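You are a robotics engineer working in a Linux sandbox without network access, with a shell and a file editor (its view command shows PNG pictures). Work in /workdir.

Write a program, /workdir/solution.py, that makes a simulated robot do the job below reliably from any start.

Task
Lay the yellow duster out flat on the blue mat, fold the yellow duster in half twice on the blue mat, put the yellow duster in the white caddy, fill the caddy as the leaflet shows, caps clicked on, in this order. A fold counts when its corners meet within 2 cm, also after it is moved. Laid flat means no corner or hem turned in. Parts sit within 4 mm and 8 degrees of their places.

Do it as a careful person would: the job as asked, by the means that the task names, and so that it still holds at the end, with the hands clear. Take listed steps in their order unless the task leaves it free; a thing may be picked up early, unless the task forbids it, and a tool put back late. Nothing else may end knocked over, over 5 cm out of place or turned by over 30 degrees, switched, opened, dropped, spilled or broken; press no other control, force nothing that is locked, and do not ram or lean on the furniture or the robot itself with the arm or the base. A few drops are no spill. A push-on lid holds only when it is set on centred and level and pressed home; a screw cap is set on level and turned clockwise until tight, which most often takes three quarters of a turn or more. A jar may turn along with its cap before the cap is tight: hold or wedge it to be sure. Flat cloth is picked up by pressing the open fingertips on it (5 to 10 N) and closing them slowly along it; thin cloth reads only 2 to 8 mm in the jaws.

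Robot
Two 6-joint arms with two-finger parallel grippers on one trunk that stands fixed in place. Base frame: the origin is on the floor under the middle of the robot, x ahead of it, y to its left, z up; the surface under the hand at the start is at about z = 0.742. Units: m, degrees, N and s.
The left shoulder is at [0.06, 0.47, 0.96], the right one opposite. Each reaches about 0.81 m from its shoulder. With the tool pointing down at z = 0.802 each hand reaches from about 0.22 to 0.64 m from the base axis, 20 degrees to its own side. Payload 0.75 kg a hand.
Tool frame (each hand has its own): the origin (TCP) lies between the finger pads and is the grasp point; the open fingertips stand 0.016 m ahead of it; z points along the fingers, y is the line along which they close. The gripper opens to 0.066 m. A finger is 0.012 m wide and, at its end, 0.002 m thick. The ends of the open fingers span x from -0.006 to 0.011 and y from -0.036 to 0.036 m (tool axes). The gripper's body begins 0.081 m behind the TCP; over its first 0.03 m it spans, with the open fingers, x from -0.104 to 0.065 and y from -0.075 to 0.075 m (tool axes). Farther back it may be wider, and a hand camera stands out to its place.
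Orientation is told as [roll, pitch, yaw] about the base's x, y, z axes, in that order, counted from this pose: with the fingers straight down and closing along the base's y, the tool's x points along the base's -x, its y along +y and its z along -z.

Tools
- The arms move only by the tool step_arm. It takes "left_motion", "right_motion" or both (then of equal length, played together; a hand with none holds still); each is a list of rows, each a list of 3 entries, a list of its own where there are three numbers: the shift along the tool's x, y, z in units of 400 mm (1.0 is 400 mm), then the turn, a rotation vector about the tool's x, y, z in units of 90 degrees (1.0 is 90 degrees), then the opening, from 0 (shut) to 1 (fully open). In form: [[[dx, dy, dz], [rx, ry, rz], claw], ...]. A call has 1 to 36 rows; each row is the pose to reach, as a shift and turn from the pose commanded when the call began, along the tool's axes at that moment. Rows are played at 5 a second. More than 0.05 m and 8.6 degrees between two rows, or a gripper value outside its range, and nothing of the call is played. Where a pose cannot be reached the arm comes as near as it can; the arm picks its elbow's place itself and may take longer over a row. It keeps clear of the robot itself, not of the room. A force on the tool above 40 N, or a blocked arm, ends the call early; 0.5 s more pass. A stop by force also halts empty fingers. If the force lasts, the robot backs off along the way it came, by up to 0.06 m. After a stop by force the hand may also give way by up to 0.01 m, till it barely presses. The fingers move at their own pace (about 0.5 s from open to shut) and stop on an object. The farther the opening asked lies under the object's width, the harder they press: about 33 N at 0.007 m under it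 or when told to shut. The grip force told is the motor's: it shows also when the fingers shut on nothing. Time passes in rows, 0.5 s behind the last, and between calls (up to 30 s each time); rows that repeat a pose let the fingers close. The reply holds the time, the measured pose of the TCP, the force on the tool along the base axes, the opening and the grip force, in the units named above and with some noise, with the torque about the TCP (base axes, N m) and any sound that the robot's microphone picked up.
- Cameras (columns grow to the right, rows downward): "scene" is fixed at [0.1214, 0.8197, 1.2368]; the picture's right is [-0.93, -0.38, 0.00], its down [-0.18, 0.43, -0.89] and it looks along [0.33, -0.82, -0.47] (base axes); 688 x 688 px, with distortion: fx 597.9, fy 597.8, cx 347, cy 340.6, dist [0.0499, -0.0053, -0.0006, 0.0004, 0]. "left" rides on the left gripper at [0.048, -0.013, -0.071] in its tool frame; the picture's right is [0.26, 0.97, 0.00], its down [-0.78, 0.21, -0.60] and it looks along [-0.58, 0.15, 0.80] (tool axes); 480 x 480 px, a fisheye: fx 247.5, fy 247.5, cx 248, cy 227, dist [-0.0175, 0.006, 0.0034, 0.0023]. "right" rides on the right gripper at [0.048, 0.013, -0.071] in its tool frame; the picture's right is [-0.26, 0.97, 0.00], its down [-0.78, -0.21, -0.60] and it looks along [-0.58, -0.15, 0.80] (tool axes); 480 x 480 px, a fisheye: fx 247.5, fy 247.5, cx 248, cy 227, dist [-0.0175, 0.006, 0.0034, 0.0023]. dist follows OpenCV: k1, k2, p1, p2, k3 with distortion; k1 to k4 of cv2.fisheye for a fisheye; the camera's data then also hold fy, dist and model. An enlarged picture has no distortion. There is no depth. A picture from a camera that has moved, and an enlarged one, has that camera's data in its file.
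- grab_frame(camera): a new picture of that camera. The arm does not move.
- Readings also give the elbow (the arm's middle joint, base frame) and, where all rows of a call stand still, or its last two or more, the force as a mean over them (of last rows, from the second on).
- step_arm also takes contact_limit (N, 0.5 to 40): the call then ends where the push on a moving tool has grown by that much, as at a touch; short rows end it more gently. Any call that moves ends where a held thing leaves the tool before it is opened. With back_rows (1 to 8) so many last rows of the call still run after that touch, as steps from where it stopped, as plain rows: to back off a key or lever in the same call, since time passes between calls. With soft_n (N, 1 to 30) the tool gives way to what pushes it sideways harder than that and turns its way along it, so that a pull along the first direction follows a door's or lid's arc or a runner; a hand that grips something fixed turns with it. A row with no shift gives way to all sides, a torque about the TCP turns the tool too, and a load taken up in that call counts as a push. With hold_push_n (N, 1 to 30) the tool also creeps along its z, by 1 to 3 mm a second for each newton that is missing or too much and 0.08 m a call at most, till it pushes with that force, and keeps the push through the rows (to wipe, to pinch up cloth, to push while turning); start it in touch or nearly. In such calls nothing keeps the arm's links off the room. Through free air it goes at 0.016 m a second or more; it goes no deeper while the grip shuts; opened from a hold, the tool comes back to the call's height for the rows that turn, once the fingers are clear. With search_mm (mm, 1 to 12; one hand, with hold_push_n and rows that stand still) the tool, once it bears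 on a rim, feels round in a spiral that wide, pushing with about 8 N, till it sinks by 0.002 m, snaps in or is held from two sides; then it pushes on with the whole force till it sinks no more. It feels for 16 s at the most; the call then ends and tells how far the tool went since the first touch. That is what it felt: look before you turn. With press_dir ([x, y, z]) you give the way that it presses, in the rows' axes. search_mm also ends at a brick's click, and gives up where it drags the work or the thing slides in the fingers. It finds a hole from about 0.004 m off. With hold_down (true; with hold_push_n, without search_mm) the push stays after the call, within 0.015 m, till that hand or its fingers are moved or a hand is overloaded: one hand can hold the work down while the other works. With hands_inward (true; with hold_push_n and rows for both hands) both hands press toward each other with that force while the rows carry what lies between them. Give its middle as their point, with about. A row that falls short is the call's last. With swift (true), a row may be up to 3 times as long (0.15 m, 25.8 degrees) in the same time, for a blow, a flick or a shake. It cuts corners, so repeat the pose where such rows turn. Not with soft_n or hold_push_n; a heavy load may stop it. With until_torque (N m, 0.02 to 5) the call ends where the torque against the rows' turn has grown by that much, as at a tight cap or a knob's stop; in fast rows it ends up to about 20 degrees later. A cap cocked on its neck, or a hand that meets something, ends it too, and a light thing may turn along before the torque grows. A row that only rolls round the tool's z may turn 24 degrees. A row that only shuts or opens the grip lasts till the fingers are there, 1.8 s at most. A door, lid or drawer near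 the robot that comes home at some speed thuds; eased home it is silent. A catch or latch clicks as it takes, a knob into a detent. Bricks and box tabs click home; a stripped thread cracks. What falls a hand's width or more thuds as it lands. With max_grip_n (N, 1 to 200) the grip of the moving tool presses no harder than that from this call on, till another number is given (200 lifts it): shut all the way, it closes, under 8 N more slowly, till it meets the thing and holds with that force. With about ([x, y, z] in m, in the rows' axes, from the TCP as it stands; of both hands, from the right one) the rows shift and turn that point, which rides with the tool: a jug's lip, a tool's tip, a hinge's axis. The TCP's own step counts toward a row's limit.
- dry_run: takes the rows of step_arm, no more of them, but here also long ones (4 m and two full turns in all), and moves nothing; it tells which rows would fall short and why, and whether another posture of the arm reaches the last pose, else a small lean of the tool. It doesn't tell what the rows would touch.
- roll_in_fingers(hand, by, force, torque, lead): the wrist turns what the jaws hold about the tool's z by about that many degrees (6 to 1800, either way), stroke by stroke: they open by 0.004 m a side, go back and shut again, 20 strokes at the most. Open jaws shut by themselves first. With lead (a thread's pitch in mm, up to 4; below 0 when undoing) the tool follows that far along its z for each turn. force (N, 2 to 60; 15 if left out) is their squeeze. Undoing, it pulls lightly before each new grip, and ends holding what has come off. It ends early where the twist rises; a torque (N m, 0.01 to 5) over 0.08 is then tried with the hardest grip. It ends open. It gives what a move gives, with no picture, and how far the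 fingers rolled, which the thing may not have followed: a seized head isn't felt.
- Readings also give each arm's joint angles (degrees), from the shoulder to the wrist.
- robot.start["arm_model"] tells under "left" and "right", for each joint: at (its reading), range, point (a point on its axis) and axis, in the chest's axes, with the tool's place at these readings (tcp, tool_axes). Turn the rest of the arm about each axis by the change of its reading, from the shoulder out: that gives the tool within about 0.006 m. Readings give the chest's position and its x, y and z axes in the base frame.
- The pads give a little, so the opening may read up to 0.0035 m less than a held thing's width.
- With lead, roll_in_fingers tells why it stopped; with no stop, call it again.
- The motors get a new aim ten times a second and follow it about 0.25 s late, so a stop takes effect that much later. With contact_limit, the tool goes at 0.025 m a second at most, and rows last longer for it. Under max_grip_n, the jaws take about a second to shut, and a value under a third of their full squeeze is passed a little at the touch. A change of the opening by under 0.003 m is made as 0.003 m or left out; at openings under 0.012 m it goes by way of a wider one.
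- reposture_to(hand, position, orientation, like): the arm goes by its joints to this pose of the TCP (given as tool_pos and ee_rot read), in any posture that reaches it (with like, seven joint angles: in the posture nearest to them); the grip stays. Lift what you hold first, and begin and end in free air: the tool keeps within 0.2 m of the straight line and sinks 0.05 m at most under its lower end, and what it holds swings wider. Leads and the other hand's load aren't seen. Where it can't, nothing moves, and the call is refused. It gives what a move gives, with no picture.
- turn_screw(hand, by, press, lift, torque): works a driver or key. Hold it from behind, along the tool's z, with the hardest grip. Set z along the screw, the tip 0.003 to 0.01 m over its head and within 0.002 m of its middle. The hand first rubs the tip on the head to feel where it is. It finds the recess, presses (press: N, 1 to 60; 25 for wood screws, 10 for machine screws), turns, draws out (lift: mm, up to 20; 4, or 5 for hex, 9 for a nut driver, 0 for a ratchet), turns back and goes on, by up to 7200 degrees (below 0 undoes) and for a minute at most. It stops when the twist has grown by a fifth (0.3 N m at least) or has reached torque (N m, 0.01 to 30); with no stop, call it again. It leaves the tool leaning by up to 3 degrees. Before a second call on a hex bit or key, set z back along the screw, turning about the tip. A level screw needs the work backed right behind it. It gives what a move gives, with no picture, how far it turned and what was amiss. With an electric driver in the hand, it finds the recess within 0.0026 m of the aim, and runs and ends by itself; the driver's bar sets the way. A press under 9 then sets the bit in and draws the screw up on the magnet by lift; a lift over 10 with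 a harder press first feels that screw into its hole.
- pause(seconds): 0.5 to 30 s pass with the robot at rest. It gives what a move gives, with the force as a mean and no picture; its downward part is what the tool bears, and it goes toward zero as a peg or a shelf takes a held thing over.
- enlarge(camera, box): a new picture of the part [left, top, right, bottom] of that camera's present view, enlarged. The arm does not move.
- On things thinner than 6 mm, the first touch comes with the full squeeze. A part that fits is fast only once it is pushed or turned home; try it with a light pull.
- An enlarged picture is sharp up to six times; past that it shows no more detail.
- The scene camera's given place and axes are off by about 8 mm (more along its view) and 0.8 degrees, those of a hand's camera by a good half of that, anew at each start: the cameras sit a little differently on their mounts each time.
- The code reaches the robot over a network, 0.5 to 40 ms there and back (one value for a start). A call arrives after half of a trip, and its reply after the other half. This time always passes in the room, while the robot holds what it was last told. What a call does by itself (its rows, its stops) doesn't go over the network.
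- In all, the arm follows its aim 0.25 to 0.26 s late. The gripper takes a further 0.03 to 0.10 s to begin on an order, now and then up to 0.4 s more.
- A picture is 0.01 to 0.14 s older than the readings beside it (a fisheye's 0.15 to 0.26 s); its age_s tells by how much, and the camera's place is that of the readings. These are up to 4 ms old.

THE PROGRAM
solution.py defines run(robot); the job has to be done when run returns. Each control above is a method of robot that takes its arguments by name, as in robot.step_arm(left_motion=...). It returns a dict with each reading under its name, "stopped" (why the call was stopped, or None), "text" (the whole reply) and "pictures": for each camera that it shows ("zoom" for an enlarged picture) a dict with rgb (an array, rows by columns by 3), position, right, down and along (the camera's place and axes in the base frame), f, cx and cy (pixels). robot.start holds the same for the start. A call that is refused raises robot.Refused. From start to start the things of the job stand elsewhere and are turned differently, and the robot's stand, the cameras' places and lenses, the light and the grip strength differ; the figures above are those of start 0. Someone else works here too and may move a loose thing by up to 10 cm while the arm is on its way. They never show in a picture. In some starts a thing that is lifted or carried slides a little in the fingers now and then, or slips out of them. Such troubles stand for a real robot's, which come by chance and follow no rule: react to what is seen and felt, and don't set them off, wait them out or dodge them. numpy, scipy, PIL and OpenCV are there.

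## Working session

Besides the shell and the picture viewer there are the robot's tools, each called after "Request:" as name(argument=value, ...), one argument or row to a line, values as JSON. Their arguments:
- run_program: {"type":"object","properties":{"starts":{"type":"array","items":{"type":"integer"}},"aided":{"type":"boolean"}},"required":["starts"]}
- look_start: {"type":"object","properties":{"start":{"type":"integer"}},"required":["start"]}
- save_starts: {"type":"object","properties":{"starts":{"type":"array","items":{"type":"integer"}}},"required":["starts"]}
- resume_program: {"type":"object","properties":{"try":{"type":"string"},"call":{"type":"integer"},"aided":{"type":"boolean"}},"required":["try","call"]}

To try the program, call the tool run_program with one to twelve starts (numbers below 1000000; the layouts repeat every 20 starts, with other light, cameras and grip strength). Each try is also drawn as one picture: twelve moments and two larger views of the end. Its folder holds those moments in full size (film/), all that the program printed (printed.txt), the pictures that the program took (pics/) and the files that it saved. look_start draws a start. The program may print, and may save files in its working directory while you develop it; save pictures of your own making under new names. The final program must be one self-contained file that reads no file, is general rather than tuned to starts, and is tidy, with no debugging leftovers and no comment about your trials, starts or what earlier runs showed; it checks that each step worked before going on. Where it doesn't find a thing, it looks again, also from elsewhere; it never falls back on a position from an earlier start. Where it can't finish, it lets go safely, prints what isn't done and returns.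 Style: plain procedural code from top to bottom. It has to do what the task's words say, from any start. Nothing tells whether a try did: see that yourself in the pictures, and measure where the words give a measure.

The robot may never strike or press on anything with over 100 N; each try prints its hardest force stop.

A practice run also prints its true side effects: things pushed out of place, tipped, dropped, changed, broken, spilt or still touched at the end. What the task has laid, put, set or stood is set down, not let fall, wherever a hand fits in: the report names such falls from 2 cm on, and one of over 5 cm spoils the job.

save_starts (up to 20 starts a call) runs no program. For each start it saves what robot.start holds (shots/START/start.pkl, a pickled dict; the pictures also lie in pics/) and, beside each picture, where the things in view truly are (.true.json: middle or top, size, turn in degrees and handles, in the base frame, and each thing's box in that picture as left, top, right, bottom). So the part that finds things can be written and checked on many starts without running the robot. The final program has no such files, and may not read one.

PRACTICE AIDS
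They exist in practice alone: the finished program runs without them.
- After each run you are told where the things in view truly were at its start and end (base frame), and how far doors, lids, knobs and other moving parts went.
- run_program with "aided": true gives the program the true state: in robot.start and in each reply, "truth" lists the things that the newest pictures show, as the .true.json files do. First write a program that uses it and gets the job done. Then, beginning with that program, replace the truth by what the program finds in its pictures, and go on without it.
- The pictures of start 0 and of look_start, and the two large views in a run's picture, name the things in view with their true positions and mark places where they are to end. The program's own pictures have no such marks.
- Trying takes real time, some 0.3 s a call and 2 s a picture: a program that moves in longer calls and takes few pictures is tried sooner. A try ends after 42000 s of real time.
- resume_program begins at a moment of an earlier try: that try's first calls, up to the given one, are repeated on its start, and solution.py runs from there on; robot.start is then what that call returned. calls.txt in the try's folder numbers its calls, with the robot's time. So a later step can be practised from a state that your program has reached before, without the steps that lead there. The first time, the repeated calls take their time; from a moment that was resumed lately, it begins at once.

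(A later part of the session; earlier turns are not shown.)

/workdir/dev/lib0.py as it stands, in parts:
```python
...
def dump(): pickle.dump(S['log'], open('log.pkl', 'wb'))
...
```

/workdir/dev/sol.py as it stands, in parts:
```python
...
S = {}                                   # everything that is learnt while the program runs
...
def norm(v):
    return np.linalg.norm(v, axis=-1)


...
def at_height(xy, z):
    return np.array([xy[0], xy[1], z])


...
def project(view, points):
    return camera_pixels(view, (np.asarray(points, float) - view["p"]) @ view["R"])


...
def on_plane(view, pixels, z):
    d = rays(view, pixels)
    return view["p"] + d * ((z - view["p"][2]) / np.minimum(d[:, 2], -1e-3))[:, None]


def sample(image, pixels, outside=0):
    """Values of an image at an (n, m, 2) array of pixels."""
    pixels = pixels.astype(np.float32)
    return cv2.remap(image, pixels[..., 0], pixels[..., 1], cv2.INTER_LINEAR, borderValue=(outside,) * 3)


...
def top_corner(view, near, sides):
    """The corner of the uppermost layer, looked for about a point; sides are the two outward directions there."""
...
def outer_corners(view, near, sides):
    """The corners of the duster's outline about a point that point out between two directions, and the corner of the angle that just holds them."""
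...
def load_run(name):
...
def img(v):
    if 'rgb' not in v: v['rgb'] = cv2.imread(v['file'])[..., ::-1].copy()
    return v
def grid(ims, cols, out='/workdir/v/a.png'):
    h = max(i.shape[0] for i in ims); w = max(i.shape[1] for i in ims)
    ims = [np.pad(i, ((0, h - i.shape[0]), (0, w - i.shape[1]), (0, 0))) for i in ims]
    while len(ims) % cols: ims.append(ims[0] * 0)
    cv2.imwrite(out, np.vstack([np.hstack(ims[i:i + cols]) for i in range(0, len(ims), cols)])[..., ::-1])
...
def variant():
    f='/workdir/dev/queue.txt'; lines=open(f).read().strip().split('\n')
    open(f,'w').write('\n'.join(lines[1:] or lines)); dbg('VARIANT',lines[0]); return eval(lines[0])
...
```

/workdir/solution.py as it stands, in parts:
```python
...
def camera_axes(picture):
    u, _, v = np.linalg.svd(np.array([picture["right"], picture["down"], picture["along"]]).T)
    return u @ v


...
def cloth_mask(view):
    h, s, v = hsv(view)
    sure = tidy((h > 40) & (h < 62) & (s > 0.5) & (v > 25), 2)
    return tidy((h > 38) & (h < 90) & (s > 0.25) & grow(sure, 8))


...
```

```bash
cd /workdir && cat dev/e22.py; echo ------; sed -n 690,792p solution.py; sed -n 1886,2100p solution.py
```

```text
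_fixed = fixed_balls
def fixed_balls():
    c = np.array(DEV['heap']); return np.vstack([_fixed(), [[c[0] + a, c[1] + b, 0.755, 0.045] for a in (-.04, .03) for b in (-.04, .04)]])
_press = press_cap
def press_cap(name, clicks):
    ok = _press(name, clicks)
    if ok and name == 'tube cap' and start_no() in (5662, 5677):
        dbg('AGAIN'); _press(name, S['clicks'])
    return ok
def body(robot):
    DEV['heap'] = None
    begin(robot); views = calibrate(); DEV['heap'] = truth('yellow duster')['centre']
    find_caddy()
    search_parts(list(SHAPES)); checkpoint('found')
    fill_caddy()
    withdraw()
------
# ---------------------------------------------------------------- keeping clear

# The parts are round. Their shapes as (height, radius), and their colours with the heights between which these show (mm).
SHAPES = {"bottle": [(0, 15.7), (20, 15.7), (60, 15.7), (74, 15.7), (75, 15), (75, 10), (88, 10), (92, 7), (92, 6), (101, 6)],
          "tube": [(0, 12.7), (22, 12.7), (58, 12.7), (71, 12.7), (72, 12), (72, 9.6), (78.5, 9.6), (82, 8.3)],
          "brush": [(0, 8.6), (25, 8.6), (45, 8.6), (45, 7.5), (56, 7.5), (76, 10.7), (86, 7)],
          "blower": [(0, 20.7), (25, 20.7), (25, 15), (38, 20.8), (48, 21.9), (56, 21.3), (70, 17), (78, 11), (83, 4.5), (115, 1.7)],
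          "bottle cap": [(0, 13.3), (29.4, 13.3), (30, 12.7)],
          "tube cap": [(0, 13.3), (14.6, 13.3), (15.2, 12.7)]}
COLOURS = {"bottle": ("teal", (0, 20), (60, 75)), "tube": ("orange", (0, 22), (58, 82)), "brush": ("red", (0, 45)),
           "blower": ("red", (25, 83)), "bottle cap": ("teal", (0, 30)), "tube cap": ("orange", (0, 16))}
PARTS = {name: (max(r for _, r in shape) / 1000, shape[-1][0] / 1000) for name, shape in SHAPES.items()}      # radius and height
CAP_ON = {"bottle cap": ("bottle", 0.075), "tube cap": ("tube", 0.072)}      # what a cap goes on, and how high its rim then sits


def part_balls(name, place):
    radius, height = PARTS[name]
    return np.array([[*(place[0] + z * place[1]), radius + 0.002] for z in np.arange(height - 0.6 * radius, 0, -radius)])


def fixed_balls():
    """Balls along the edge of the robot's own platform, and over the face of the leaflet behind the mat."""
    x, y = S["mat"][0] + MAT_HALF[0], S["mat"][1]
    leaflet = [[x + 0.045 + 0.55 * z, y + across, TABLE_Z + z, 0.025] for across in np.arange(-0.16, 0.161, 0.04) for z in np.arange(0, 0.2, 0.035)]
    return np.array([[0.13, across, 0.80, 0.045] for across in np.arange(-0.6, 0.61, 0.04)] + leaflet)


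def obstacles():
    """Balls that fill out what is fixed, the parts and the caddy's walls."""
    balls = [fixed_balls()] + [part_balls(name, place) for name, place in S["parts"].items()]
    if "caddy" in S:
        rim = caddy_point([[-0.102, 0.102], [0.165, 0.102], [0.165, -0.102], [-0.102, -0.102], [-0.102, 0.102]])
        balls.append([[p[0], p[1], 0.759, 0.012] for a, b in zip(rim, rim[1:]) for p in np.linspace(a, b, 16)])
    return np.vstack(balls)


def caddy_point(local):
    """From the caddy's own plan, whose origin is the middle of the tray, to the base frame."""
    return S["caddy"][:2] + np.asarray(local, float) @ turn_z(S["caddy"][2])[:2, :2].T


def room_gap(goal):
    return gap(hand_balls(*goal), obstacles())


def way_gap(ways):
    """The least gap between the two arms as they follow equally long lists of waypoints from where they are."""
    ways = {hand: [S["aim"][hand]] + ways.get(hand, []) for hand in HANDS}
    legs = max(len(way) for way in ways.values()) - 1
    ways = {hand: way + [way[-1]] * (legs + 1 - len(way)) for hand, way in ways.items()}
    return min(arms_gap(*[blend(ways[hand][i], ways[hand][i + 1], t) for hand in HANDS])
               for i in range(legs) for t in (0.2, 0.4, 0.6, 0.8, 1.0))


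def raised(goal, by):
    return goal[0] + by * UP, goal[1], goal[2]


def pulled_in(hand, p, R, margin=0.01):
    """The nearest point to p, toward the shoulder, that the hand reaches with these axes."""
    for _ in range(60):
        if norm(p - 0.2 * R[:, 2] - S["shoulder"][hand]) < ARM_SPAN - margin:
            break
        p = p - 0.005 * at_height(direction(bearing(hand, p)), 0)
    return p


def glide(hand, start, end):
    """Waypoints from one pose to another along which the joints move evenly, so that the wrist never straightens and flips."""
    a, b = inverse(hand, *start[:2]), inverse(hand, *end[:2])
    points = []
    for t in (0.25, 0.5, 0.75):
        straight = blend(start, end, t)
        p, R = forward(hand, a + t * (b - a))[:2]
        points.append(straight if reachable(hand, *straight[:2]) else (at_height(p, max(p[2], straight[0][2])), R, straight[2]))
    return points + [end]


def travel(goals, hold=0):
    """Take hands to a pose, or a list of them, by way of a height that clears the table's things, and clear of each other."""
    def way(hand, back):
        rest = goals[hand] if isinstance(goals[hand], list) else [goals[hand]]
        points = []
        for p, R, opening in (S["aim"][hand], rest[0]):
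            p = at_height(p, max(p[2], 0.895)) - back * at_height(direction(bearing(hand, p)), 0)
            while inverse(hand, p, R)[4] < np.radians(10) and p[2] < 1.1:
                p = p + 0.01 * UP
            points.append((pulled_in(hand, p, R, 0), R, opening))
        return points[:1] + glide(hand, *points) + rest

    for _ in range(2):
        for hand in S["adrift"] & set(goals):
            move({hand: way(hand, 0)[0]})
            find_track(hand)
        for back in (0.0, 0.06, 0.12, 0.18):
            ways = {hand: way(hand, back) for hand in goals}
            if way_gap(ways) > 0.012:
                break
        if not move(ways, hold=hold):
            return


# ---------------------------------------------------------------- seeing the duster

# ---------------------------------------------------------------- seeing the parts

GRAIN = 0.00025


def part_table(name):
    """Signed distance to a part's surface, by height along its axis (from -0.04) and distance from the axis."""
    if name not in S["tables"]:
        heights, radii = np.array(SHAPES[name]).T / 1000
        z, r = np.meshgrid(np.arange(-0.04, 0.16, GRAIN), np.arange(0, 0.06, GRAIN), indexing="ij")
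        inside = r < np.interp(z, heights, radii, left=-1, right=-1)
        S["tables"][name] = GRAIN * np.where(inside, 0.5 - ndimage.distance_transform_edt(inside), ndimage.distance_transform_edt(~inside) - 0.5)
    return S["tables"][name]


def off_part(name, place, points):
    """Signed distance from points to a part whose place is its foot and its axis."""
    along = (points - place[0]) @ place[1]
    across = norm(points - place[0] - along[..., None] * place[1])
    beyond = np.hypot(np.maximum(0, np.abs(along - 0.06) - 0.1), np.maximum(0, across - 0.06))
    return ndimage.map_coordinates(part_table(name), [(along + 0.04) / GRAIN, across / GRAIN], order=1, mode="nearest") + beyond


def middle_of(name, place):
    return place[0] + place[1] * PARTS[name][1] / 2


def off_outline(name, place, eye, directions):
    """By how much rays pass a part; below zero where they go through it."""
    depth, reach = directions @ (middle_of(name, place) - eye), PARTS[name][1] / 2 + 0.01
    for count in (25, 9):
        depths = depth[:, None] + np.linspace(-reach, reach, count)
        offs = off_part(name, place, eye + directions[:, None] * depths[..., None])
        depth, reach = depths[np.arange(len(depth)), offs.argmin(1)], 2 * reach / (count - 1)
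    return offs.min(1)


def on_label(name, place, eye, directions):
    """Tells which rays pass a part at the height of its label, whose edges are no outline."""
    bands, lean = COLOURS[name][1:], directions @ place[1]
    height = ((eye - place[0]) @ place[1] - lean * (directions @ (eye - place[0]))) / (1.0001 - lean ** 2)
    return (len(bands) > 1) & (bands[0][1] - 6 < 1000 * height) & (1000 * height < bands[-1][0] + 6)


def colour_mask(view, colour):
    """Where a picture shows a colour. The table, the mat and the caddy are plain; the ground is these and the wooden side table."""
    if colour not in view:
        h, s, v = hsv(view)
        plain = ((s < 0.3) & (v > 66)) | ((h > 200) & (h < 245) & (s > 0.25) & (v > 40))
        glaring = (h < 34) & (s > 0.45) & (v > 140)
        view[colour] = {"teal": (h > 162) & (h < 194) & (s > 0.38) & (v > 22), "orange": (h > 20) & ((h < 39.5) & (s > 0.62) & (v > 35) | glaring),
                        "red": ((h < 17) | (h > 340)) & (s > 0.36) & (v > 18), "dark": (v < 62) & (s < 0.36),
                        "plain": plain, "ground": plain | ((h > 20) & (h < 48) & (s < 0.43) & (v > 80))}[colour]
    return view[colour]


def outline_rays(view, mask):
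    """Rays to the points where a mask borders on the table, the mat or the caddy."""
    contours = [c[:, 0] for c in cv2.findContours(tidy(mask).astype(np.uint8), cv2.RETR_LIST, cv2.CHAIN_APPROX_NONE)[0] if len(c) > 12]
    if not contours:
        return np.zeros((0, 3))
    points = np.vstack(contours)
    gy, gx = np.gradient(cv2.GaussianBlur(mask.astype(np.float32), (0, 0), 2))
    outward = -unit(np.c_[gx[points[:, 1], points[:, 0]], gy[points[:, 1], points[:, 0]]])
    steps = np.arange(-3, 4.1, 0.5)
    lines = points[:, None] + outward[:, None] * steps[:, None]
    profile = sample(view["rgb"].astype(np.float32), lines)
    change = profile[:, -2:].mean(1) - profile[:, :2].mean(1)
    share = np.clip(((profile - profile[:, :2].mean(1, keepdims=True)) * change[:, None]).sum(2) / (norm(change)[:, None] ** 2 + 1e-6), 0, 1)
    keep = sample(colour_mask(view, "plain").astype(np.float32), lines[:, -2:]).min(1) > 0.6
    return rays(view, (points + outward * (steps[-1] + 0.25 - share.sum(1) * 0.5)[:, None])[keep])


def rings_of(name, place, count=24):
    """Points round a part at each step of its shape."""
    a = unit(np.cross(place[1], [0.3, 0.9, 0.1] if abs(place[1][2]) > 0.5 else UP))
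    around = np.outer(np.cos(np.arange(count) * 2 * np.pi / count), a) + np.outer(np.sin(np.arange(count) * 2 * np.pi / count), np.cross(place[1], a))
    return np.array([place[0] + z / 1000 * place[1] + r / 1000 * around for z, r in SHAPES[name]])


def in_well(name, place):
    """Tells whether a part's foot is down in its well."""
    return name in WELLS and "caddy" in S and norm((place[0] - well_floor(name))[:2]) < 0.012 and place[0][2] < RIM_Z - 0.002


def drawn(view, name, place):
    """A picture of a part: 2 where it shows its colour, 1 elsewhere on it, 0 beside it."""
    sunk = 1000 * (RIM_Z - place[0][2]) if in_well(name, place) else 0
    image = np.zeros(view["rgb"].shape[:2], np.uint8)
    rings = np.round(np.clip(project(view, rings_of(name, place)), -2000, 2000)).astype(np.int32)
    heights = np.array(SHAPES[name])[:, 0]
    for i in np.argsort(-np.abs((heights[1:] + heights[:-1]) / 2000 - (view["p"] - place[0]) @ place[1])):
        coloured = any(max(low, sunk - 3) <= heights[i] and heights[i + 1] <= high for low, high in COLOURS[name][1:])
        cv2.fillConvexPoly(image, cv2.convexHull(rings[i:i + 2].reshape(-1, 2)), 1 + coloured)
    return image


def fit_part(name, views, place, spread, gate=0.008, axes=np.eye(3)):
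    """Fit a part's place to its outline. Its middle shifts along and turns about the axes, within about so much each.

    Returns the place, and the share of its coloured skin that is seen where it should be."""
    edges = []
    for view in views:
        mask = colour_mask(view, COLOURS[name][0])
        if name == "blower":
            mask = mask | (colour_mask(view, "dark") & ~grow(finger_mask(view), 4 + int(view["f"] / 60)))
        found = thin_out(outline_rays(view, mask), 1500)
        if in_well(name, place):
            at_rim = view["p"] + found * ((RIM_Z - view["p"][2]) / found[:, 2:])
            found = found[norm(at_rim[:, :2] - well_floor(name)[:2]) > WELLS[name][1] + 0.003]
        if len(found):
            offs = np.abs(off_outline(name, place, view["p"], found))
            rivals = [np.abs(off_outline(other, there, view["p"], found)) for other, there in S["parts"].items()
                      if other != name and COLOURS[other][0] == COLOURS[name][0]]
            edges.append((view["p"], thin_out(found[offs < np.min(rivals + [np.full(len(offs), gate)], axis=0)], 160)))
    edges = [(eye, found, np.where(on_label(name, place, eye, found), -0.0007, -1)) for eye, found in edges if len(found) > 5]
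    spread = np.array(spread, float)

    def placed(x):
        axis = rotvec(axes @ np.radians(x[3:] * spread[3:])) @ place[1]
        return middle_of(name, place) + axes @ (x[:3] * spread[:3]) - axis * PARTS[name][1] / 2, axis

    def errors(x, scale):
        e = np.concatenate([np.maximum(off_outline(name, placed(x), eye, found), least) for eye, found, least in edges])
        return np.r_[np.sign(e) * np.sqrt(np.log1p((e / scale) ** 2)), 2 * x]

    x = np.zeros(6)
    for scale in (gate / 2, 0.0012, 0.0005) if edges else ():
        x = least_squares(errors, x, args=(scale,), max_nfev=8, ftol=1e-3).x
    return placed(x), skin_share(name, views, placed(x))


def skin_share(name, views, place):
    """Of the part's coloured skin that is not hidden, the share that shows its colour."""
    right = wrong = 0.0
    for view in views:
        skin = ~grow(drawn(view, name, place) < 2, 2)
        for other, there in S["parts"].items():
            if other != name and norm(middle_of(other, there) - view["p"]) < norm(middle_of(name, place) - view["p"]):
                skin &= drawn(view, other, there) == 0
        right += (skin & colour_mask(view, COLOURS[name][0])).sum() / (skin.sum() + 20)
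        wrong += (skin & colour_mask(view, "plain")).sum() / (skin.sum() + 20)
    return (right + 0.01) / (right + wrong + 0.02)


def likeness(name, views, place):
    """How well pictures bear a part out at a place: its colour shows on its skin in two of them at least, and not just beside it."""
    marks, shows = [], []
    for view in views:
        body, distance = drawn(view, name, place), norm(middle_of(name, place) - view["p"])
        colour, slack = colour_mask(view, COLOURS[name][0]), int(0.003 * view["f"] / distance) + 1
        skin, beside = body == 2, grow(body > 0, 3 * slack) & ~grow(body > 0, slack)
        for other, there in S["parts"].items():
            free = ~grow(drawn(view, other, there) > 0, slack)
            skin, beside = skin & free if norm(middle_of(other, there) - view["p"]) < distance else skin, beside & free
        about = grow(colour, slack)
        ground = colour_mask(view, "ground") & ~about
        right, wrong, over = [(a & b).sum() / (a.sum() + 20) for a, b in ((skin, about), (skin, ground), (beside, colour))]
        marks.append(right - wrong - 2 * over)
        shows.append(right)
    return sum(marks) / max(2, sum(abs(mark) > 0.1 for mark in marks)) * min(1.0, sorted(shows)[-2] / 0.4)


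def likely_spots(name, views):
    """The spots on the table over which the pictures show most of a part's colour that no other part accounts for."""
    plan, (colour, *bands), score = PLAN[::2, ::2], COLOURS[name], 0
    for view in views:
        taken = [drawn(view, other, place) for other, place in S["parts"].items()]
        sign = (colour_mask(view, colour) - 0.7 * colour_mask(view, "ground")) * (~grow(np.any(taken, axis=0), 1) if taken else 1)
        for height in np.concatenate([np.arange(low + 5, high - 2, 8) for low, high in bands]):
            score = score + sample(sign.astype(np.float32), project(view, np.dstack([plan, np.full(plan.shape[:2], TABLE_Z + height / 1000)])))
    score = cv2.GaussianBlur(score, (0, 0), PARTS[name][0] / 0.008)
    peaks = (score == ndimage.maximum_filter(score, 11)) & (score > 0)
    return plan[peaks][np.argsort(-score[peaks])[:5]]


def locate_parts(views, names):
    """Search the table for parts, the largest first, and enter those that are found. A cap can be mistaken for the foot of what it goes on."""
    for name in sorted(names, key=lambda name: -PARTS[name][0] * PARTS[name][1]):
        places = [fit_part(name, views, (at_height(xy, ground_at(xy)), UP), (0.005, 0.005, 0, 0, 0, 0))[0] for xy in likely_spots(name, views)]
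        marks = [likeness(name, views, place) for place in places]
        if marks and max(marks) > (0.65 if name in CAP_ON and CAP_ON[name][0] not in S["parts"] else 0.38):
            S["parts"][name] = places[np.argmax(marks)]


def viewpoint(hand, target, distance, swing=0.0):
    """A pose from which the hand looks at a point from about so far, and from one side if it swings."""
    for tilt in np.arange(20, 56, 5):
        R = facing(bearing(hand, target) + swing * (60 - tilt) / 40, tilt)
        p = target - distance * R[:, 2]
        p = at_height(p, max(p[2], 0.9))
        if reachable(hand, p, R, 0.01):
            return p, R, JAW
    R = facing(bearing(hand, target), 10)
    return pulled_in(hand, at_height(target, max(target[2] + distance, 0.9)), R), R, JAW


def search_parts(names):
    """Look for parts where they were last, and then all over the table. Tells whether all were found."""
    all_over = S["mat"][:2] + np.array([[0.11, 0.33], [0.03, 0.05], [-0.08, 0.36], [0.2, 0.36], [0.05, -0.28], [-0.1, -0.05]])
    for spot in [S["last seen"][name] for name in names if name in S["last seen"]][:1] + list(all_over):
        hand = "left" if spot[1] > min(S["mat"][1] - 0.08, 0) else "right"
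        views, box = [], box_round(spot, 0.19, 0.83)
        for swing in (-55, 0, 55):
            travel({hand: viewpoint(hand, at_height(spot, TABLE_Z), 0.27, swing), OTHER[hand]: rest_pose(OTHER[hand])}, hold=1)
            views.append(look(hand, box))
        locate_parts(views, [name for name in names if name not in S["parts"]])
        if all(name in S["parts"] for name in names):
            return True
    return False


# ---------------------------------------------------------------- seeing the caddy
```

```bash
cd /workdir && cat dev/sol.py | head -80; ls runs/064_start5645 | head -20; ls runs/ | grep -v _start; tail -30 runs/068_start5710/calls.txt | cut -c1-200; ls /tmp/*.txt /tmp/*.py v/*.txt dev/*.txt 2>/dev/null
```

```text
"""Lay out and fold the duster, put it in the caddy, then stand the cleaning kit in the caddy's wells.

Lengths are in metres and angles in degrees unless a name says otherwise. All poses are true poses in
the base frame: the motion layer makes up for joint offsets, sag and friction.
"""
import cv2
import numpy as np
from scipy import ndimage, signal
from scipy.optimize import least_squares
from scipy.spatial.transform import Rotation

HANDS = ("left", "right")
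SIDE = {"left": 1, "right": -1}
OTHER = {"left": "right", "right": "left"}
UP = np.array([0.0, 0.0, 1.0])

MAT_Z = 0.742
TABLE_Z = 0.740
MAT_HALF = np.array([0.2193, 0.2143])

JAW = 0.066
TIP = np.array([0.0025, 0.0, 0.016])     # middle of the fingertips, tool frame
HEEL = 0.008                             # how far their edge runs toward the hand's camera

S = {}                                   # everything that is learnt while the program runs


class GiveUp(Exception):
    """A step cannot be finished."""


# ---------------------------------------------------------------- geometry and kinematics

DOWN = np.diag([-1.0, 1.0, -1.0])
FLANGE = np.array([[0.0, 0.0, 1.0], [0.0, 1.0, 0.0], [-1.0, 0.0, 0.0]])
SOFTNESS = np.radians([0, 0.15, 0.165, 0, 0.5, 0])      # how far the joints that bear weight give to a newton metre
ARM_SPAN = 0.592                         # farthest shoulder-to-wrist distance that is used


def rotvec(v):
    return cv2.Rodrigues(np.asarray(v, float))[0]


def rotlog(R):
    return Rotation.from_matrix(R).as_rotvec()


def turn_z(deg):
    return rotvec([0, 0, np.radians(deg)])


def unit(v):
    v = np.asarray(v, float)
    return v / (np.linalg.norm(v, axis=-1, keepdims=True) + 1e-12)


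def norm(v):
    return np.linalg.norm(v, axis=-1)


def wrap(deg, period=360):
    return (deg + period / 2) % period - period / 2


def angle_of(v):
    return np.degrees(np.arctan2(v[1], v[0]))


def direction(deg):
    return np.array([np.cos(np.radians(deg)), np.sin(np.radians(deg))])


def at_height(xy, z):
    return np.array([xy[0], xy[1], z])


def facing(heading, tilt=0.0, twist=0.0):
    """Tool axes with the fingers leaning by tilt toward heading; without twist they close level, across it."""
    return turn_z(heading) @ rotvec([0, -np.radians(tilt), 0]) @ turn_z(twist) @ DOWN

calls.txt
ck_ALIGNED0.pkl
ck_ALIGNED1.pkl
ck_EVEN20.pkl
ck_EVEN21.pkl
ck_FLAT0.pkl
ck_FLAT1.pkl
ck_FOLD10.pkl
ck_FOLD11.pkl
ck_FOLD20.pkl
ck_FOLD21.pkl
ck_TRAY1.pkl
ck_blower.pkl
ck_bottle.pkl
ck_bottlecap.pkl
ck_brush.pkl
ck_duster.pkl
ck_tube.pkl
ck_tubecap.pkl
cloth_0037.pkl
746 1182.7 s step_arm
747 1183.5 s step_arm
748 1185.6 s step_arm
749 1191.1 s step_arm
750 1194.7 s step_arm
751 1194.8 s enlarge
752 1194.8 s enlarge
753 1196.9 s step_arm
754 1197.6 s step_arm
755 1198.4 s step_arm
756 1199.2 s step_arm
757 1199.2 s enlarge
758 1199.3 s enlarge
759 1201.8 s step_arm
760 1204.0 s step_arm
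761 1205.1 s step_arm
762 1206.7 s step_arm
763 1206.7 s enlarge
764 1206.7 s enlarge
765 1209.0 s step_arm
766 1210.2 s step_arm
767 1211.9 s step_arm
768 1213.3 s step_arm
769 1214.6 s step_arm
770 1215.8 s step_arm
771 1216.9 s step_arm
772 1218.1 s step_arm
773 1220.4 s step_arm
774 1222.0 s step_arm
775 1225.4 s step_arm
/tmp/f2.txt
/tmp/t1.py
dev/old_classical.txt
dev/old_pushback.txt
dev/old_shovel.txt
dev/old_tent.txt
dev/old_twist.txt
dev/queue.txt
v/p.txt
v/p1.txt
v/p2.txt
v/t.txt
```

View /workdir/v/tray68.png

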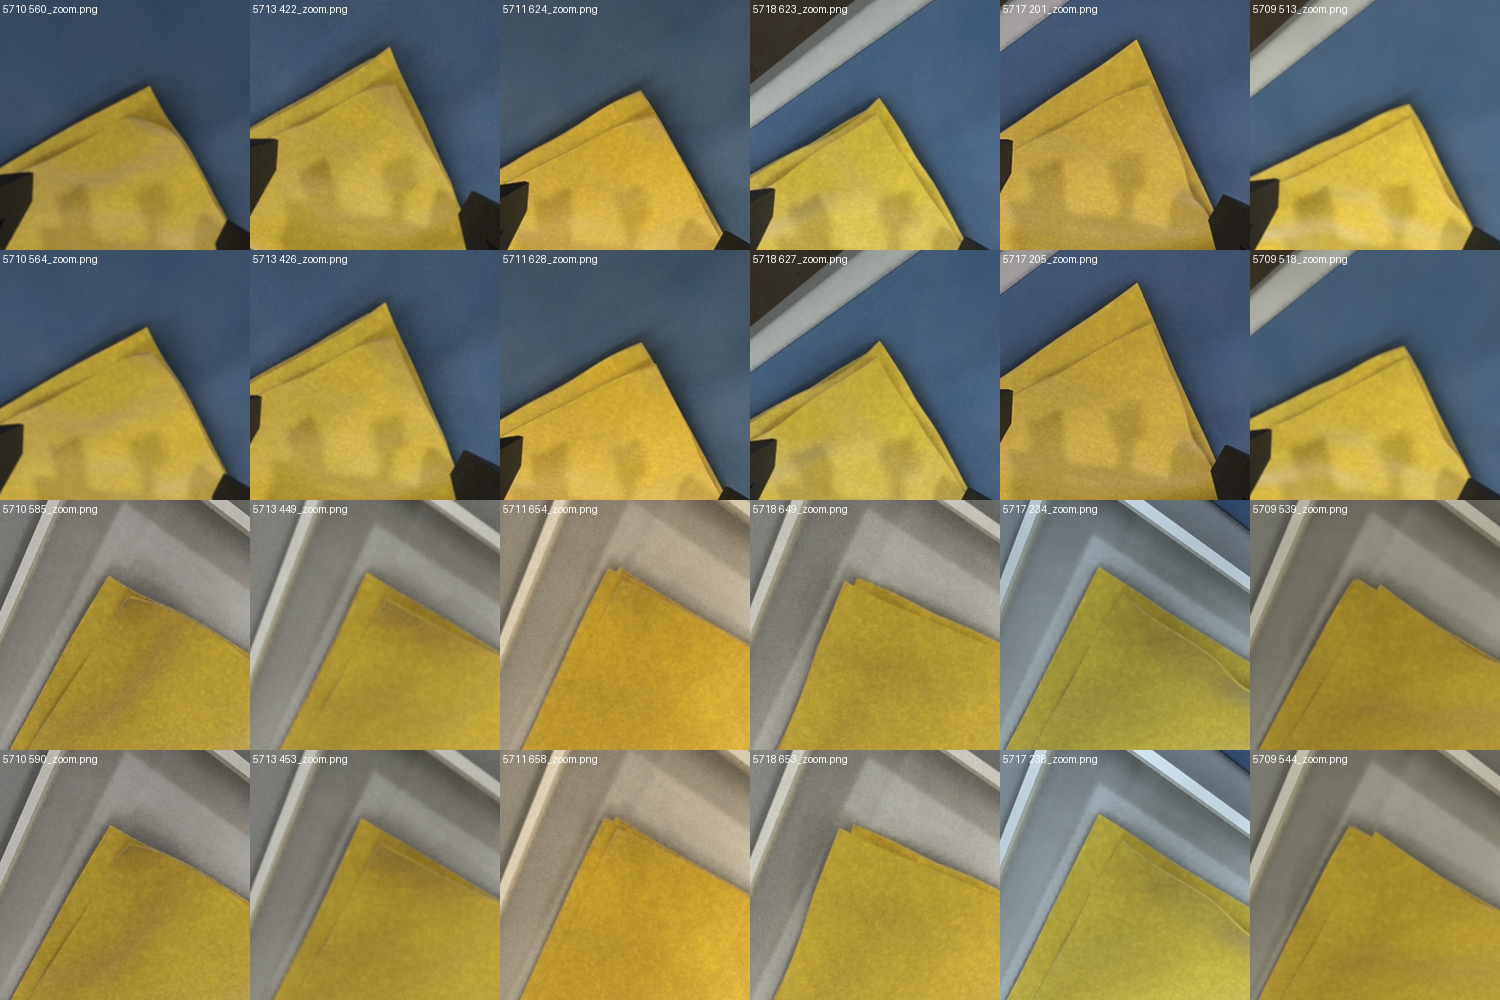

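```bash
cd /workdir && grep -n "def load_run" -A32 dev/sol.py; grep -n "def load_truth" -A14 dev/sol.py; sed -n 401,456p solution.py; cat runs/068_start5710/pics/590_zoom.json; grep -l "24\.7" /tmp/bash_jobs.*/*/stdout 2>/dev/null | xargs -r ls -t | head -5
```

```text
2830:def load_run(name):
2831-    import glob
2832-    d = glob.glob('/workdir/runs/' + name)[0]
2833-    log, st = pickle.load(open(d + '/log.pkl', 'rb')); S.clear(); S.update(st); S.setdefault('adrift', set()); S['tables'] = {}
2834-    files = [f for f in sorted(glob.glob(d + '/pics/*.png'), key=lambda f: int(os.path.basename(f).split('_')[0])) if not os.path.basename(f).startswith('000')]
2835-    es = [e for e in log if 'view' in e]
2836-    files = files[len(files) - len(es):] if len(files) > len(es) else files
2837-    for e, f in zip(es, files): e['view']['file'] = f; e['view']['truth'] = e.get('truth')
2838-    return log, [e['view'] for e in es]
2839-def img(v):
2840-    if 'rgb' not in v: v['rgb'] = cv2.imread(v['file'])[..., ::-1].copy()
2841-    return v
2842-def grid(ims, cols, out='/workdir/v/a.png'):
2843-    h = max(i.shape[0] for i in ims); w = max(i.shape[1] for i in ims)
2844-    ims = [np.pad(i, ((0, h - i.shape[0]), (0, w - i.shape[1]), (0, 0))) for i in ims]
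2845-    while len(ims) % cols: ims.append(ims[0] * 0)
2846-    cv2.imwrite(out, np.vstack([np.hstack(ims[i:i + cols]) for i in range(0, len(ims), cols)])[..., ::-1])
2847-def true_parts():
2848-    for n, t in [('bottle', 'screen mist bottle'), ('tube', 'swab tube'), ('brush', 'lens brush'), ('blower', 'air blower'), ('bottle cap', 'bottle cap'), ('tube cap', 'tube cap')]:
2849-        if t in DEV['truth']: S['parts'][n] = (at_height(to_mine(truth(t)['centre']), 0.74), UP)
2850-    m = truth('blue mat')['top']; S['caddy'] = np.r_[to_mine([m[0] - .047, m[1] - .335, 0])[:2], S['mat'][2]]
2851-def plan_image(cloth, marks=(), half=0.25, n=330, centre=None):
2852-    c = cloth['centre'] if centre is None else centre
2853-    xs = c[0] + np.linspace(half, -half, n); ys = c[1] + np.linspace(half, -half, n)
2854-    P = np.stack([*np.meshgrid(xs, ys, indexing='ij'), np.full((n, n), MAT_Z)], -1)
2855-    ims = [sample(v['rgb'], project(v, P)) for v in cloth['views'][:2]]
2856-    im = np.ascontiguousarray(np.where((ims[0].max(2) < 0.6 * ims[-1].max(2))[..., None], ims[-1], ims[0]))
2857-    px = lambda p: (int(round((c[1] + half - p[1]) / (2 * half) * (n - 1))), int(round((c[0] + half - p[0]) / (2 * half) * (n - 1))))
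2858-    for p in cloth['outline'][::3]: cv2.circle(im, px(p), 0, (255, 0, 0), -1)
2859-    for i, t in enumerate(cloth['tips']): cv2.putText(im, str(i), px(t['at'] - 0.015 * t['inward'] + [-.005, .005]), 0, 0.4, (255, 255, 255), 1)
2860-    for p in cloth.get('true', []): cv2.circle(im, px(p), 4, (255, 0, 255) if p[2] > 0.752 else (0, 0, 0), 1)
2861-    for p in marks: cv2.drawMarker(im, px(p), (0, 255, 0), cv2.MARKER_CROSS, 9, 2)
2862-    return im
2881:def load_truth(log):
2882-    DEV['truth'] = {}
2883-    for l in log:
2884-        for t in l.get('truth') or []: DEV['truth'].setdefault(t['name'] + ('2' if t['name'] == 'white caddy' and 'centre' in t else ''), t)
2885-def true_off(name):
2886-    T = DEV.get('truth', {}); t = T.get(TN[name])
2887-    if not t: return ''
2888-    if name in CAP_ON:
2889-        b = CAP_ON[name][0]; ref = np.array(T[TN[b]]['centre']) + [0, 0, CAP_ON[name][1] - PARTS[b][1] / 2 + PARTS[name][1] / 2]
2890-    else:
2891-        if 'white caddy' not in T: return ''
2892-        ref = np.array(T['white caddy']['top']) + [WELL_ROW, WELLS[name][0], PARTS[name][1] / 2]
2893-    return ((np.array(t['centre']) - ref) * 1000).round(1).tolist(), t.get('tilt')
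2894-def peek(hand, tag, half=0.04, scene=True):
2895-    dbg('P', tag, 'w', width(hand), 'f', S['reply'][hand + '_grip_force'], 'F', S['reply'][hand + '_force'], 'miss', (miss(hand) * 1000).round(1).tolist()); tcloth(tag)
def camera_axes(picture):
    u, _, v = np.linalg.svd(np.array([picture["right"], picture["down"], picture["along"]]).T)
    return u @ v


def place_view(view):
    """Give a view the true place and axes of its camera."""
    name = view["camera"]
    if name == "scene":
        view["p"] = view["position"] + S["scene_fix"][:3]
        view["R"] = rotvec(S["scene_fix"][3:]) @ camera_axes(view)
    else:
        view["tool"] = forward(name, view["q"] + S["offset"][name])[:2]
        p, R = mount_pose(name, S["mount"][name])
        view["p"], view["R"] = view["tool"][0] + view["tool"][1] @ p, view["tool"][1] @ R
    return view


def mount_pose(hand, fix):
    p, R = S["mount_read"][hand]
    return p + fix[:3], rotvec(fix[3:]) @ R


def look(camera, around=None):
    """A new picture with its camera's true pose; with points given, the part that shows them, enlarged."""
    side = size = S["lens"][camera]["rgb"].shape[0]
    if around is not None:
        pixels = np.clip(project(place_view(dict(S["lens"][camera], camera=camera, q=S["joints"].get(camera))), around), 0, size)
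        side = np.clip(np.ptp(pixels, axis=0).max(), size / 6, size)
    if side < 0.75 * size:
        corner = np.clip((pixels.min(0) + pixels.max(0) - side) / 2, 0, size - side)
        picture = S["robot"].enlarge(camera=camera, box=[int(b) for b in np.r_[corner, corner + side]])["pictures"]["zoom"]
    else:
        picture = S["robot"].grab_frame(camera=camera)["pictures"][camera]
    view = dict(picture, camera=camera, hands=[(*pose(hand), width(hand)) for hand in HANDS])
    if camera != "scene":
        p, R = S["mount_read"][camera]
        tool_axes = camera_axes(view) @ R.T
        view["q"] = inverse(camera, view["position"] - tool_axes @ p, tool_axes, S["joints"][camera])
    return place_view(view)


def camera_rays(view, pixels):
    """Unit rays in the camera's own axes."""
    d = (np.asarray(pixels, float).reshape(-1, 2) - [view["cx"], view["cy"]]) / [view["f"], view.get("fy", view["f"])]
    if view.get("model") == "fisheye":
        k, r = view["dist"], np.maximum(norm(d), 1e-9)
        t = r
        for _ in range(8):
            t = r / (1 + t ** 2 * (k[0] + t ** 2 * (k[1] + t ** 2 * (k[2] + t ** 2 * k[3]))))
        return np.c_[d * (np.sin(t) / r)[:, None], np.cos(t)]
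    if "dist" in view and len(d):
        d = cv2.undistortPoints(d[:, None], np.eye(3), np.asarray(view["dist"], float))[:, 0]
    return unit(np.c_[d, np.ones(len(d))])


{"position": [0.326, -0.2209, 0.9212], "right": [0.9167, 0.399, 0.0174], "down": [0.3212, -0.7624, 0.5618], "along": [0.2374, -0.5095, -0.8271], "f": 457.2, "cx": 231.2, "cy": 481.8, "age_s": 0.209}
```

```bash
cd /workdir && cat dev/stat55.py; echo ----; cat dev/stat54.py; echo; python3 - <<'E'
import pickle,glob
log,st=pickle.load(open('runs/064_start5645/log.pkl','rb'))
print(len(log), log[100].keys()); 
for e in log:
    for t in e.get('truth') or []:
        if t['name']=='yellow duster': last=t
print(last)
E
for r in 060 061 062 063 064 065 066; do echo $r $(ls -d runs/${r}_* | wc -l) $(grep -l "def packet_meets" runs/${r}_*/solution.py | wc -l) $(grep -l "def square_up" runs/${r}_*/solution.py | wc -l) $(ls runs/${r}_*/log.pkl 2>/dev/null| wc -l); done
```

```text
import glob,re,ast,numpy as np
def sp(C):
    C=np.array(C,float); d=C[:,None]-C[None]
    return np.linalg.norm(d,axis=2).max().round(), np.linalg.norm(d[...,:2],axis=2).max().round()
for f in sorted(glob.glob('runs/06[1-4]*/dbg.txt')):
    cur=None;out=[]
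    for l in open(f):
        m=re.search(r'T (FOLD2|EVEN2|TRAY) .*?(\[\[.*\]\])',l)
        if m:
            C=np.array(ast.literal_eval(m.group(2)))
            if m.group(1)=='FOLD2': cur=[];out.append(cur)
            if cur is not None: cur.append('%s %d/%d'%(m.group(1)[0],*sp(C))+(' '+str((C-[*C[C[:,2].argmax(),:2],0]).tolist()).replace(' ','') if m.group(1)=='FOLD2' else ''))
        elif cur is not None:
            m=re.search(r'SIZE \[(\d+), (\d+)\]',l)
            if m and int(m.group(2))<200: cur.append('(%s,%s)'%m.groups())
            m=re.search(r'read (.) .*rim (\[.*?\])',l)
            if m: cur.append('r'+m.group(2).replace('.0','').replace(' ',''))
            m=re.search(r'SKEW (.*)',l)
            if m: cur.append('SK '+m.group(1))
            if 'VERDICT' in l: cur.append(l.split()[-1]); cur=None
    for c in out:
        if int(c[0].split()[1].split('/')[0])<60: print(f[14:18],' '.join(c))
----
import glob,re,ast,numpy as np
def sp(C):
    C=np.array(C,float); d=C[:,None]-C[None]
    return np.linalg.norm(d,axis=2).max().round(), np.linalg.norm(d[...,:2],axis=2).max().round()
for f in sorted(glob.glob('runs/04[3-9]*/dbg.txt')+glob.glob('runs/06*/dbg.txt')):
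    cur=None;out=[]
    for l in open(f):
        m=re.search(r'T (FOLD2|EVEN2|TRAY) .*?(\[\[.*\]\])',l)
        if m:
            C=ast.literal_eval(m.group(2))
            if m.group(1)=='FOLD2':
                cur=[];out.append(cur)
            if cur is not None:
                C=np.array(C); cur.append('%s %d/%d'%(m.group(1)[0],*sp(C))+(' '+str((C-[*C[C[:,2].argmax(),:2],0]).tolist()).replace(' ','') if m.group(1)=='TRAY' else ' z%d'%np.ptp(C[:,2])))
        elif cur is not None:
            m=re.search(r'SIZE \[(\d+), (\d+)\]',l)
            if m and int(m.group(2))<200: cur.append('(%s,%s)'%m.groups())
            m=re.search(r'read (.) .*rim (\[.*?\])',l)
            if m and len(cur)<12 and any(c[0]=='T' for c in cur): cur.append('rim'+m.group(2))
            if 'VERDICT' in l: cur.append(l.split()[-1]); cur=None
    for c in out:
        if any(x[0]=='T' and x!='True' for x in c): print(f[5:8],f[14:18],' '.join(c))

645 dict_keys(['stopped', 'text', 't', 'left_tool_pos', 'left_ee_rot', 'left_force', 'left_ft_torque', 'left_grip_width', 'left_grip_force', 'left_joint angles', 'left_elbow', 'right_tool_pos', 'right_ee_rot', 'right_force', 'right_ft_torque', 'right_grip_width', 'right_grip_force', 'right_joint angles', 'right_elbow', "left joints allow a turn about the tool's z of", 'chest position', 'chest axes', 'truth', 'n', 'wall', 'call', 'kw', 'aim', 'command'])
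{'name': 'yellow duster', 'centre': [0.414, -0.236, 0.749], 'corners': [[0.494, -0.314, 0.756], [0.488, -0.155, 0.758], [0.334, -0.159, 0.751], [0.338, -0.315, 0.756]], 'top_z': 0.769, 'own_corners': [[0.334, -0.159, 0.751], [0.345, -0.159, 0.754], [0.344, -0.165, 0.746], [0.338, -0.161, 0.747]], 'lies_open': 0.26}
060 1 1 1 1
061 12 12 12 12
062 12 12 12 12
063 12 12 12 12
064 12 12 12 12
065 12 12 12 12
066 12 12 12 12
```

```bash
cd /workdir && cat > dev/curl_data.py <<'E'
import sys,glob,pickle,json; sys.path.insert(0,'/workdir/dev')
import sol; from sol import *
sol.dbg=lambda *a:None
SIDES=np.array([[-1.,0],[0,1.]])
def patch(view, top, z):
    s=np.arange(-0.04,0.02,0.0005)
    plan=top+s[:,None,None]*SIDES[0]+s[:,None]*SIDES[1]
    return sample(view['rgb'],project(view,np.dstack([plan,np.full(plan.shape[:2],z)])))
def find(view,z):
    S.setdefault('lens',{})
    h,w=view['rgb'].shape[:2]
    c=on_plane(view,[[w/2,h/2]],z)[0][:2]
    near=c+0.016*SIDES.sum(0)
    o,rim=outer_corners(view,at_height(near,z),SIDES)
    return top_corner(view,at_height(rim,z),SIDES),rim
out=[]
for d in sorted(glob.glob('runs/06[0-4]_*')):
    log,vs=load_run(d[5:])
    for v in vs:
        t=[t for t in v.get('truth') or [] if t['name']=='yellow duster']
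        if not t or 'zoom' not in v['file'] or v['camera']=='scene': continue
        C=np.array(t[0]['own_corners'])
        if norm(C[:,None]-C).max()>0.035: continue
        if norm(v['p']-C.mean(0))>0.215 or v['f']<380: continue
        img(v); h,w=v['rgb'].shape[:2]
        z=C[:,2].min()+0.005
        if norm(on_plane(v,[[w/2,h/2]],z)[0][:2]-C.mean(0)[:2])>0.045: continue
        try: top,rim=find(v,z)
        except Exception as e: print(e); continue
        if top is None: continue
        out.append(dict(name=d[5:8]+d[-4:]+'_'+os.path.basename(v['file'])[:3],cam=v['camera'],dz=np.ptp(C[:,2])*1000,zs=np.sort(C[:,2]-C[:,2].min())*1000,s3=norm(C[:,None]-C).max()*1000,s2=norm(C[:,None,:2]-C[:,:2]).max()*1000,im=patch(v,top,z),rim=SIDES@(rim-top),eye=v['p']-at_height(top,z),view={k:v[k] for k in v if k not in('truth','light')},top=top,z=z))
print(len(out))
pickle.dump(out,open('dev/curl_aided.pkl','wb'))
for o in sorted(out,key=lambda o:-o['dz'])[:40]: print(o['name'],o['cam'],o['zs'].round(),round(o['s3']),round(o['s2']),(o['eye']*1000).round())
E
time python3 dev/curl_data.py; ls -t /tmp/bash_jobs.*/*/stdout | head -120 | xargs grep -l "5680" | head
```

```text
23
0625597_520 right [ 0.  0.  4. 19.] 21 9 [-20.  49. 166.]
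0625599_443 right [ 0.  3.  5. 14.] 16 16 [-15.  48. 166.]
0635605_390 right [ 0.  1.  9. 11.] 16 12 [-14.  30. 165.]
0615566_554 right [ 0.  2.  4. 10.] 14 10 [-17.  29. 165.]
0615574_437 right [ 0.  0.  8. 10.] 15 13 [-10.  39. 167.]
0625583_249 right [ 0.  2.  5. 10.] 18 15 [-26.  25. 167.]
0625591_247 right [ 0.  1.  3. 10.] 12 11 [-21.  34. 166.]
0625593_288 right [ 0.  1.  3. 10.] 14 14 [-21.  35. 166.]
0625590_266 right [0. 2. 3. 9.] 11 9 [-15.  28. 172.]
0645648_463 right [0. 2. 2. 9.] 10 8 [-13.  44. 170.]
0645659_249 right [0. 1. 3. 9.] 12 11 [-10.  29. 168.]
0615560_293 right [0. 0. 2. 8.] 14 14 [ -8.  39. 168.]
0615564_459 right [0. 5. 5. 8.] 14 11 [-16.  29. 164.]
0615568_322 right [0. 0. 7. 8.] 13 11 [-14.  27. 164.]
0625595_421 right [0. 2. 8. 8.] 15 12 [-25.  29. 169.]
0625596_293 right [0. 2. 3. 8.] 9 6 [-13.  29. 168.]
0645645_429 right [0. 1. 5. 8.] 13 13 [-16.  34. 174.]
0615562_309 right [0. 1. 1. 7.] 21 21 [-22.  41. 163.]
0615577_300 right [0. 0. 1. 7.] 16 15 [ -9.  28. 162.]
0645643_409 right [0. 1. 1. 7.] 15 15 [-17.  34. 174.]
0645661_424 right [0. 0. 7. 7.] 19 18 [-15.  44. 163.]
0615578_568 right [0. 0. 0. 5.] 30 30 [-11.  47. 168.]
0645640_297 right [0. 2. 4. 4.] 14 14 [-20.  38. 173.]
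real	0m9.372s
user	0m8.426s
sys	0m0.587s
```

```bash
cd /workdir && python3 - <<'E'
import re
s=open('dev/curl_data.py').read()
s=s.replace("if norm(v['p']-C.mean(0))>0.215 or v['f']<380: continue","if norm(v['p']-C.mean(0))>0.215 or v['f']<250: continue")
s=s.replace("print(len(out))","""
T68={5702:(14.4,11.4),5708:(15.8,15),5709:(13.9,12),5710:(20.6,10),5711:(16.2,9.9),5712:(13.2,12.2),5713:(20.4,11.3),5715:(14.5,13.6),5716:(14.3,10.2),5717:(14.6,12.2),5718:(24.9,23.2),5719:(15.1,12.8)}
for d in sorted(glob.glob('runs/06[78]_*')):
    hits=[]
    for f in sorted(glob.glob(d+'/pics/*_zoom.json'),key=lambda f:int(os.path.basename(f).split('_')[0])):
        j={k:np.array(x) if isinstance(x,list) else x for k,x in json.load(open(f)).items()}
        p=j['position']
        if not(0.895<p[2]<0.945 and -0.3<p[1]<-0.1 and p[0]<0.4 and 400<j['f']<520 and j['along'][1]<-0.2 and j['along'][2]<-0.7): continue
        v=dict(j,camera='right',p=p,R=camera_axes(j),file=f[:-4]+'png'); img(v)
        v['hands']=vs[-1]['hands']; v['tool']=vs[-1].get('tool')
        if cloth_mask(v)[300:,150:330].mean()<0.8: continue
        z=0.751
        try: top,rim=find(v,z)
        except Exception as e: print(f,e); continue
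        if top is None: continue
        s3,s2=T68.get(int(d[-4:]),(np.nan,np.nan))
        hits.append(dict(name=d[5:8]+d[-4:]+'_'+os.path.basename(f)[:3],cam='right',dz=np.sqrt(s3**2-s2**2),zs=np.zeros(4),s3=s3,s2=s2,im=patch(v,top,z),rim=SIDES@(rim-top),eye=v['p']-at_height(top,z),view={k:v[k] for k in v if k not in('truth','light')},top=top,z=z))
    print(d,[h['name'][-3:] for h in hits])
    out+=hits[-2:]
print(len(out))""")
open('dev/curl_data.py','w').write(s)
E
time python3 dev/curl_data.py | head -70; sed -n 501,510p solution.py;  sed -n 799,810p solution.py
```

```text
runs/067_start5680 ['638']
runs/067_start5681 []
runs/067_start5682 []
runs/067_start5683 []
runs/067_start5684 ['238']
runs/067_start5685 ['873', '180', '225']
runs/067_start5686 ['574']
runs/067_start5687 ['146']
runs/067_start5688 []
runs/067_start5689 ['302']
runs/067_start5694 []
runs/067_start5698 ['309']
runs/068_start5702 ['606', '611']
runs/068_start5708 []
runs/068_start5709 ['539', '544']
runs/068_start5710 ['585', '590']
runs/068_start5711 ['654', '658']
runs/068_start5712 ['600', '604']
runs/068_start5713 ['449', '453']
runs/068_start5715 ['321', '325']
runs/068_start5716 ['847', '851']
runs/068_start5717 ['234', '238']
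runs/068_start5718 ['649', '653']
runs/068_start5719 ['257', '261']
140
0625597_492 left [ 0.  0.  4. 20.] 23 12 [-44.  37. 124.]
0625597_496 left [ 0.  0.  3. 19.] 22 12 [-46.  25. 126.]
0625597_520 right [ 0.  0.  4. 19.] 21 9 [-20.  49. 166.]
0625583_585 left [ 0.  0. 13. 15.] 31 28 [-65.  25. 120.]
0635622_350 left [ 0.  6.  7. 15.] 30 26 [-66.  26. 124.]
0615566_289 left [ 0.  1.  3. 14.] 17 11 [-60.  36. 127.]
0615572_250 left [ 0.  1.  8. 14.] 27 26 [-53.  30. 125.]
0625599_410 left [ 0.  2.  5. 14.] 20 14 [-40.  33. 123.]
0625599_443 right [ 0.  3.  5. 14.] 16 16 [-15.  48. 166.]
0625599_414 left [ 0.  2.  4. 13.] 19 14 [-37.  32. 124.]
0635609_581 left [ 0.  0.  0. 13.] 21 21 [-58.  33. 125.]
0635612_334 left [ 0.  2.  2. 13.] 20 17 [-61.  24. 120.]
0635618_455 left [ 0.  7.  9. 13.] 30 28 [-72.  36. 124.]
0645652_427 left [ 0.  1.  8. 13.] 28 28 [-53.  38. 127.]
0625591_218 left [ 0.  1.  2. 12.] 16 16 [-57.  34. 130.]
0625598_528 left [ 0.  1.  7. 12.] 30 28 [-71.  28. 117.]
0645665_244 left [ 0.  2.  8. 12.] 22 20 [-49.  39. 126.]
0615566_293 left [ 0.  1.  2. 11.] 15 12 [-55.  34. 129.]
0615566_300 left [ 0.  1.  2. 11.] 12 10 [-50.  34. 129.]
0615574_408 left [ 0.  1.  8. 11.] 15 13 [-54.  25. 125.]
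0625583_590 left [ 0.  0.  9. 11.] 31 29 [-61.  25. 121.]
0635605_361 left [ 0.  0. 10. 11.] 15 11 [-49.  28. 126.]
0635605_390 right [ 0.  1.  9. 11.] 16 12 [-14.  30. 165.]
0645665_248 left [ 0.  2.  7. 11.] 21 20 [-50.  40. 127.]
0615566_554 right [ 0.  2.  4. 10.] 14 10 [-17.  29. 165.]
0615572_254 left [ 0.  1.  7. 10.] 27 26 [-50.  29. 128.]
0615574_437 right [ 0.  0.  8. 10.] 15 13 [-10.  39. 167.]
0625583_249 right [ 0.  2.  5. 10.] 18 15 [-26.  25. 167.]
0625591_247 right [ 0.  1.  3. 10.] 12 11 [-21.  34. 166.]
0625593_258 left [ 0.  1.  3. 10.] 18 18 [-57.  30. 132.]
0625593_288 right [ 0.  1.  3. 10.] 14 14 [-21.  35. 166.]
0625597_218 left [ 0.  0.  1. 10.] 22 22 [-40.  27. 124.]
0635601_258 left [ 0.  1.  5. 10.] 16 12 [-62.  36. 125.]
0635609_585 left [ 0.  0.  0. 10.] 21 21 [-55.  30. 127.]
0645648_431 left [ 0.  2.  2. 10.] 13 10 [-61.  29. 127.]
0645652_432 left [ 0.  1.  5. 10.] 28 28 [-49.  36. 130.]
0645661_396 left [ 0.  0. 10. 10.] 18 17 [-66.  35. 129.]
0615560_260 left [0. 0. 2. 9.] 14 14 [-51.  37. 128.]
0615566_521 left [0. 1. 2. 9.] 18 15 [-46.  33. 127.]
0625590_233 left [0. 1. 2. 9.] 14 14 [-48.  31. 132.]
def finger_mask(view):
    """Where a picture shows fingers."""
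    mask = np.zeros(view["rgb"].shape[:2], np.uint8)
    for tool in view["hands"]:
        for finger in np.split(finger_points(*tool), 2):
            if (((finger - view["p"]) @ view["R"])[:, 2] > 0.01).all():
                cv2.fillConvexPoly(mask, cv2.convexHull(np.clip(project(view, finger), -2000, 2000).astype(np.int32)), 1)
    return mask > 0


def cloth_mask(view):
    h, s, v = hsv(view)
    sure = tidy((h > 40) & (h < 62) & (s > 0.5) & (v > 25), 2)
    return tidy((h > 38) & (h < 90) & (s > 0.25) & grow(sure, 8))


def bare_mask(view):
    """Where the mat, the table or the caddy is seen."""
    h, s, v = hsv(view)
    return ((h > 150) & (h < 250) & (s > 0.15) & (v > 50) & ((h > 196) | (s < 0.4))) | ((s < 0.3) & (v > 100))


real	0m24.606s
user	0m21.173s
sys	0m2.701s
```

```bash
cd /workdir && cat > dev/curl_show.py <<'E'
import sys,pickle; sys.path.insert(0,'/workdir/dev')
import sol; from sol import *
out=pickle.load(open('dev/curl_aided.pkl','rb'))
cam=sys.argv[1]
o=sorted([o for o in out if o['cam']==cam],key=lambda o:-np.nan_to_num(o['dz'],nan=0))
ims=[]
for e in o[:60]:
    im=e['im'].astype(np.float32); ref=np.median(im[20:50,20:50].reshape(-1,3),0)
    g=np.log(im[...,:2].mean(2)+5)-np.log(ref[:2].mean()+5)
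    pale=im[...,2]/(im[...,:2].mean(2)+1)-ref[2]/(ref[:2].mean()+1)
    x=np.dstack([128+400*g,128+400*g,128+400*g+600*pale]).clip(0,255).astype(np.uint8)
    x=cv2.resize(x[20:110,20:110],(150,150))
    cv2.putText(x,'%s'%e['name'][1:],(1,10),0,0.38,(255,0,0),1); cv2.putText(x,'dz%.0f s%.0f'%(e['dz'],e['s3']),(1,22),0,0.4,(255,0,0),1)
    cv2.circle(x,(100,100),2,(255,0,0),-1)
    ims.append(x)
grid(ims,10,'/workdir/v/curl_%s.png'%cam)
E
python3 dev/curl_show.py right; python3 dev/curl_show.py left
```

```text
(no output)
```

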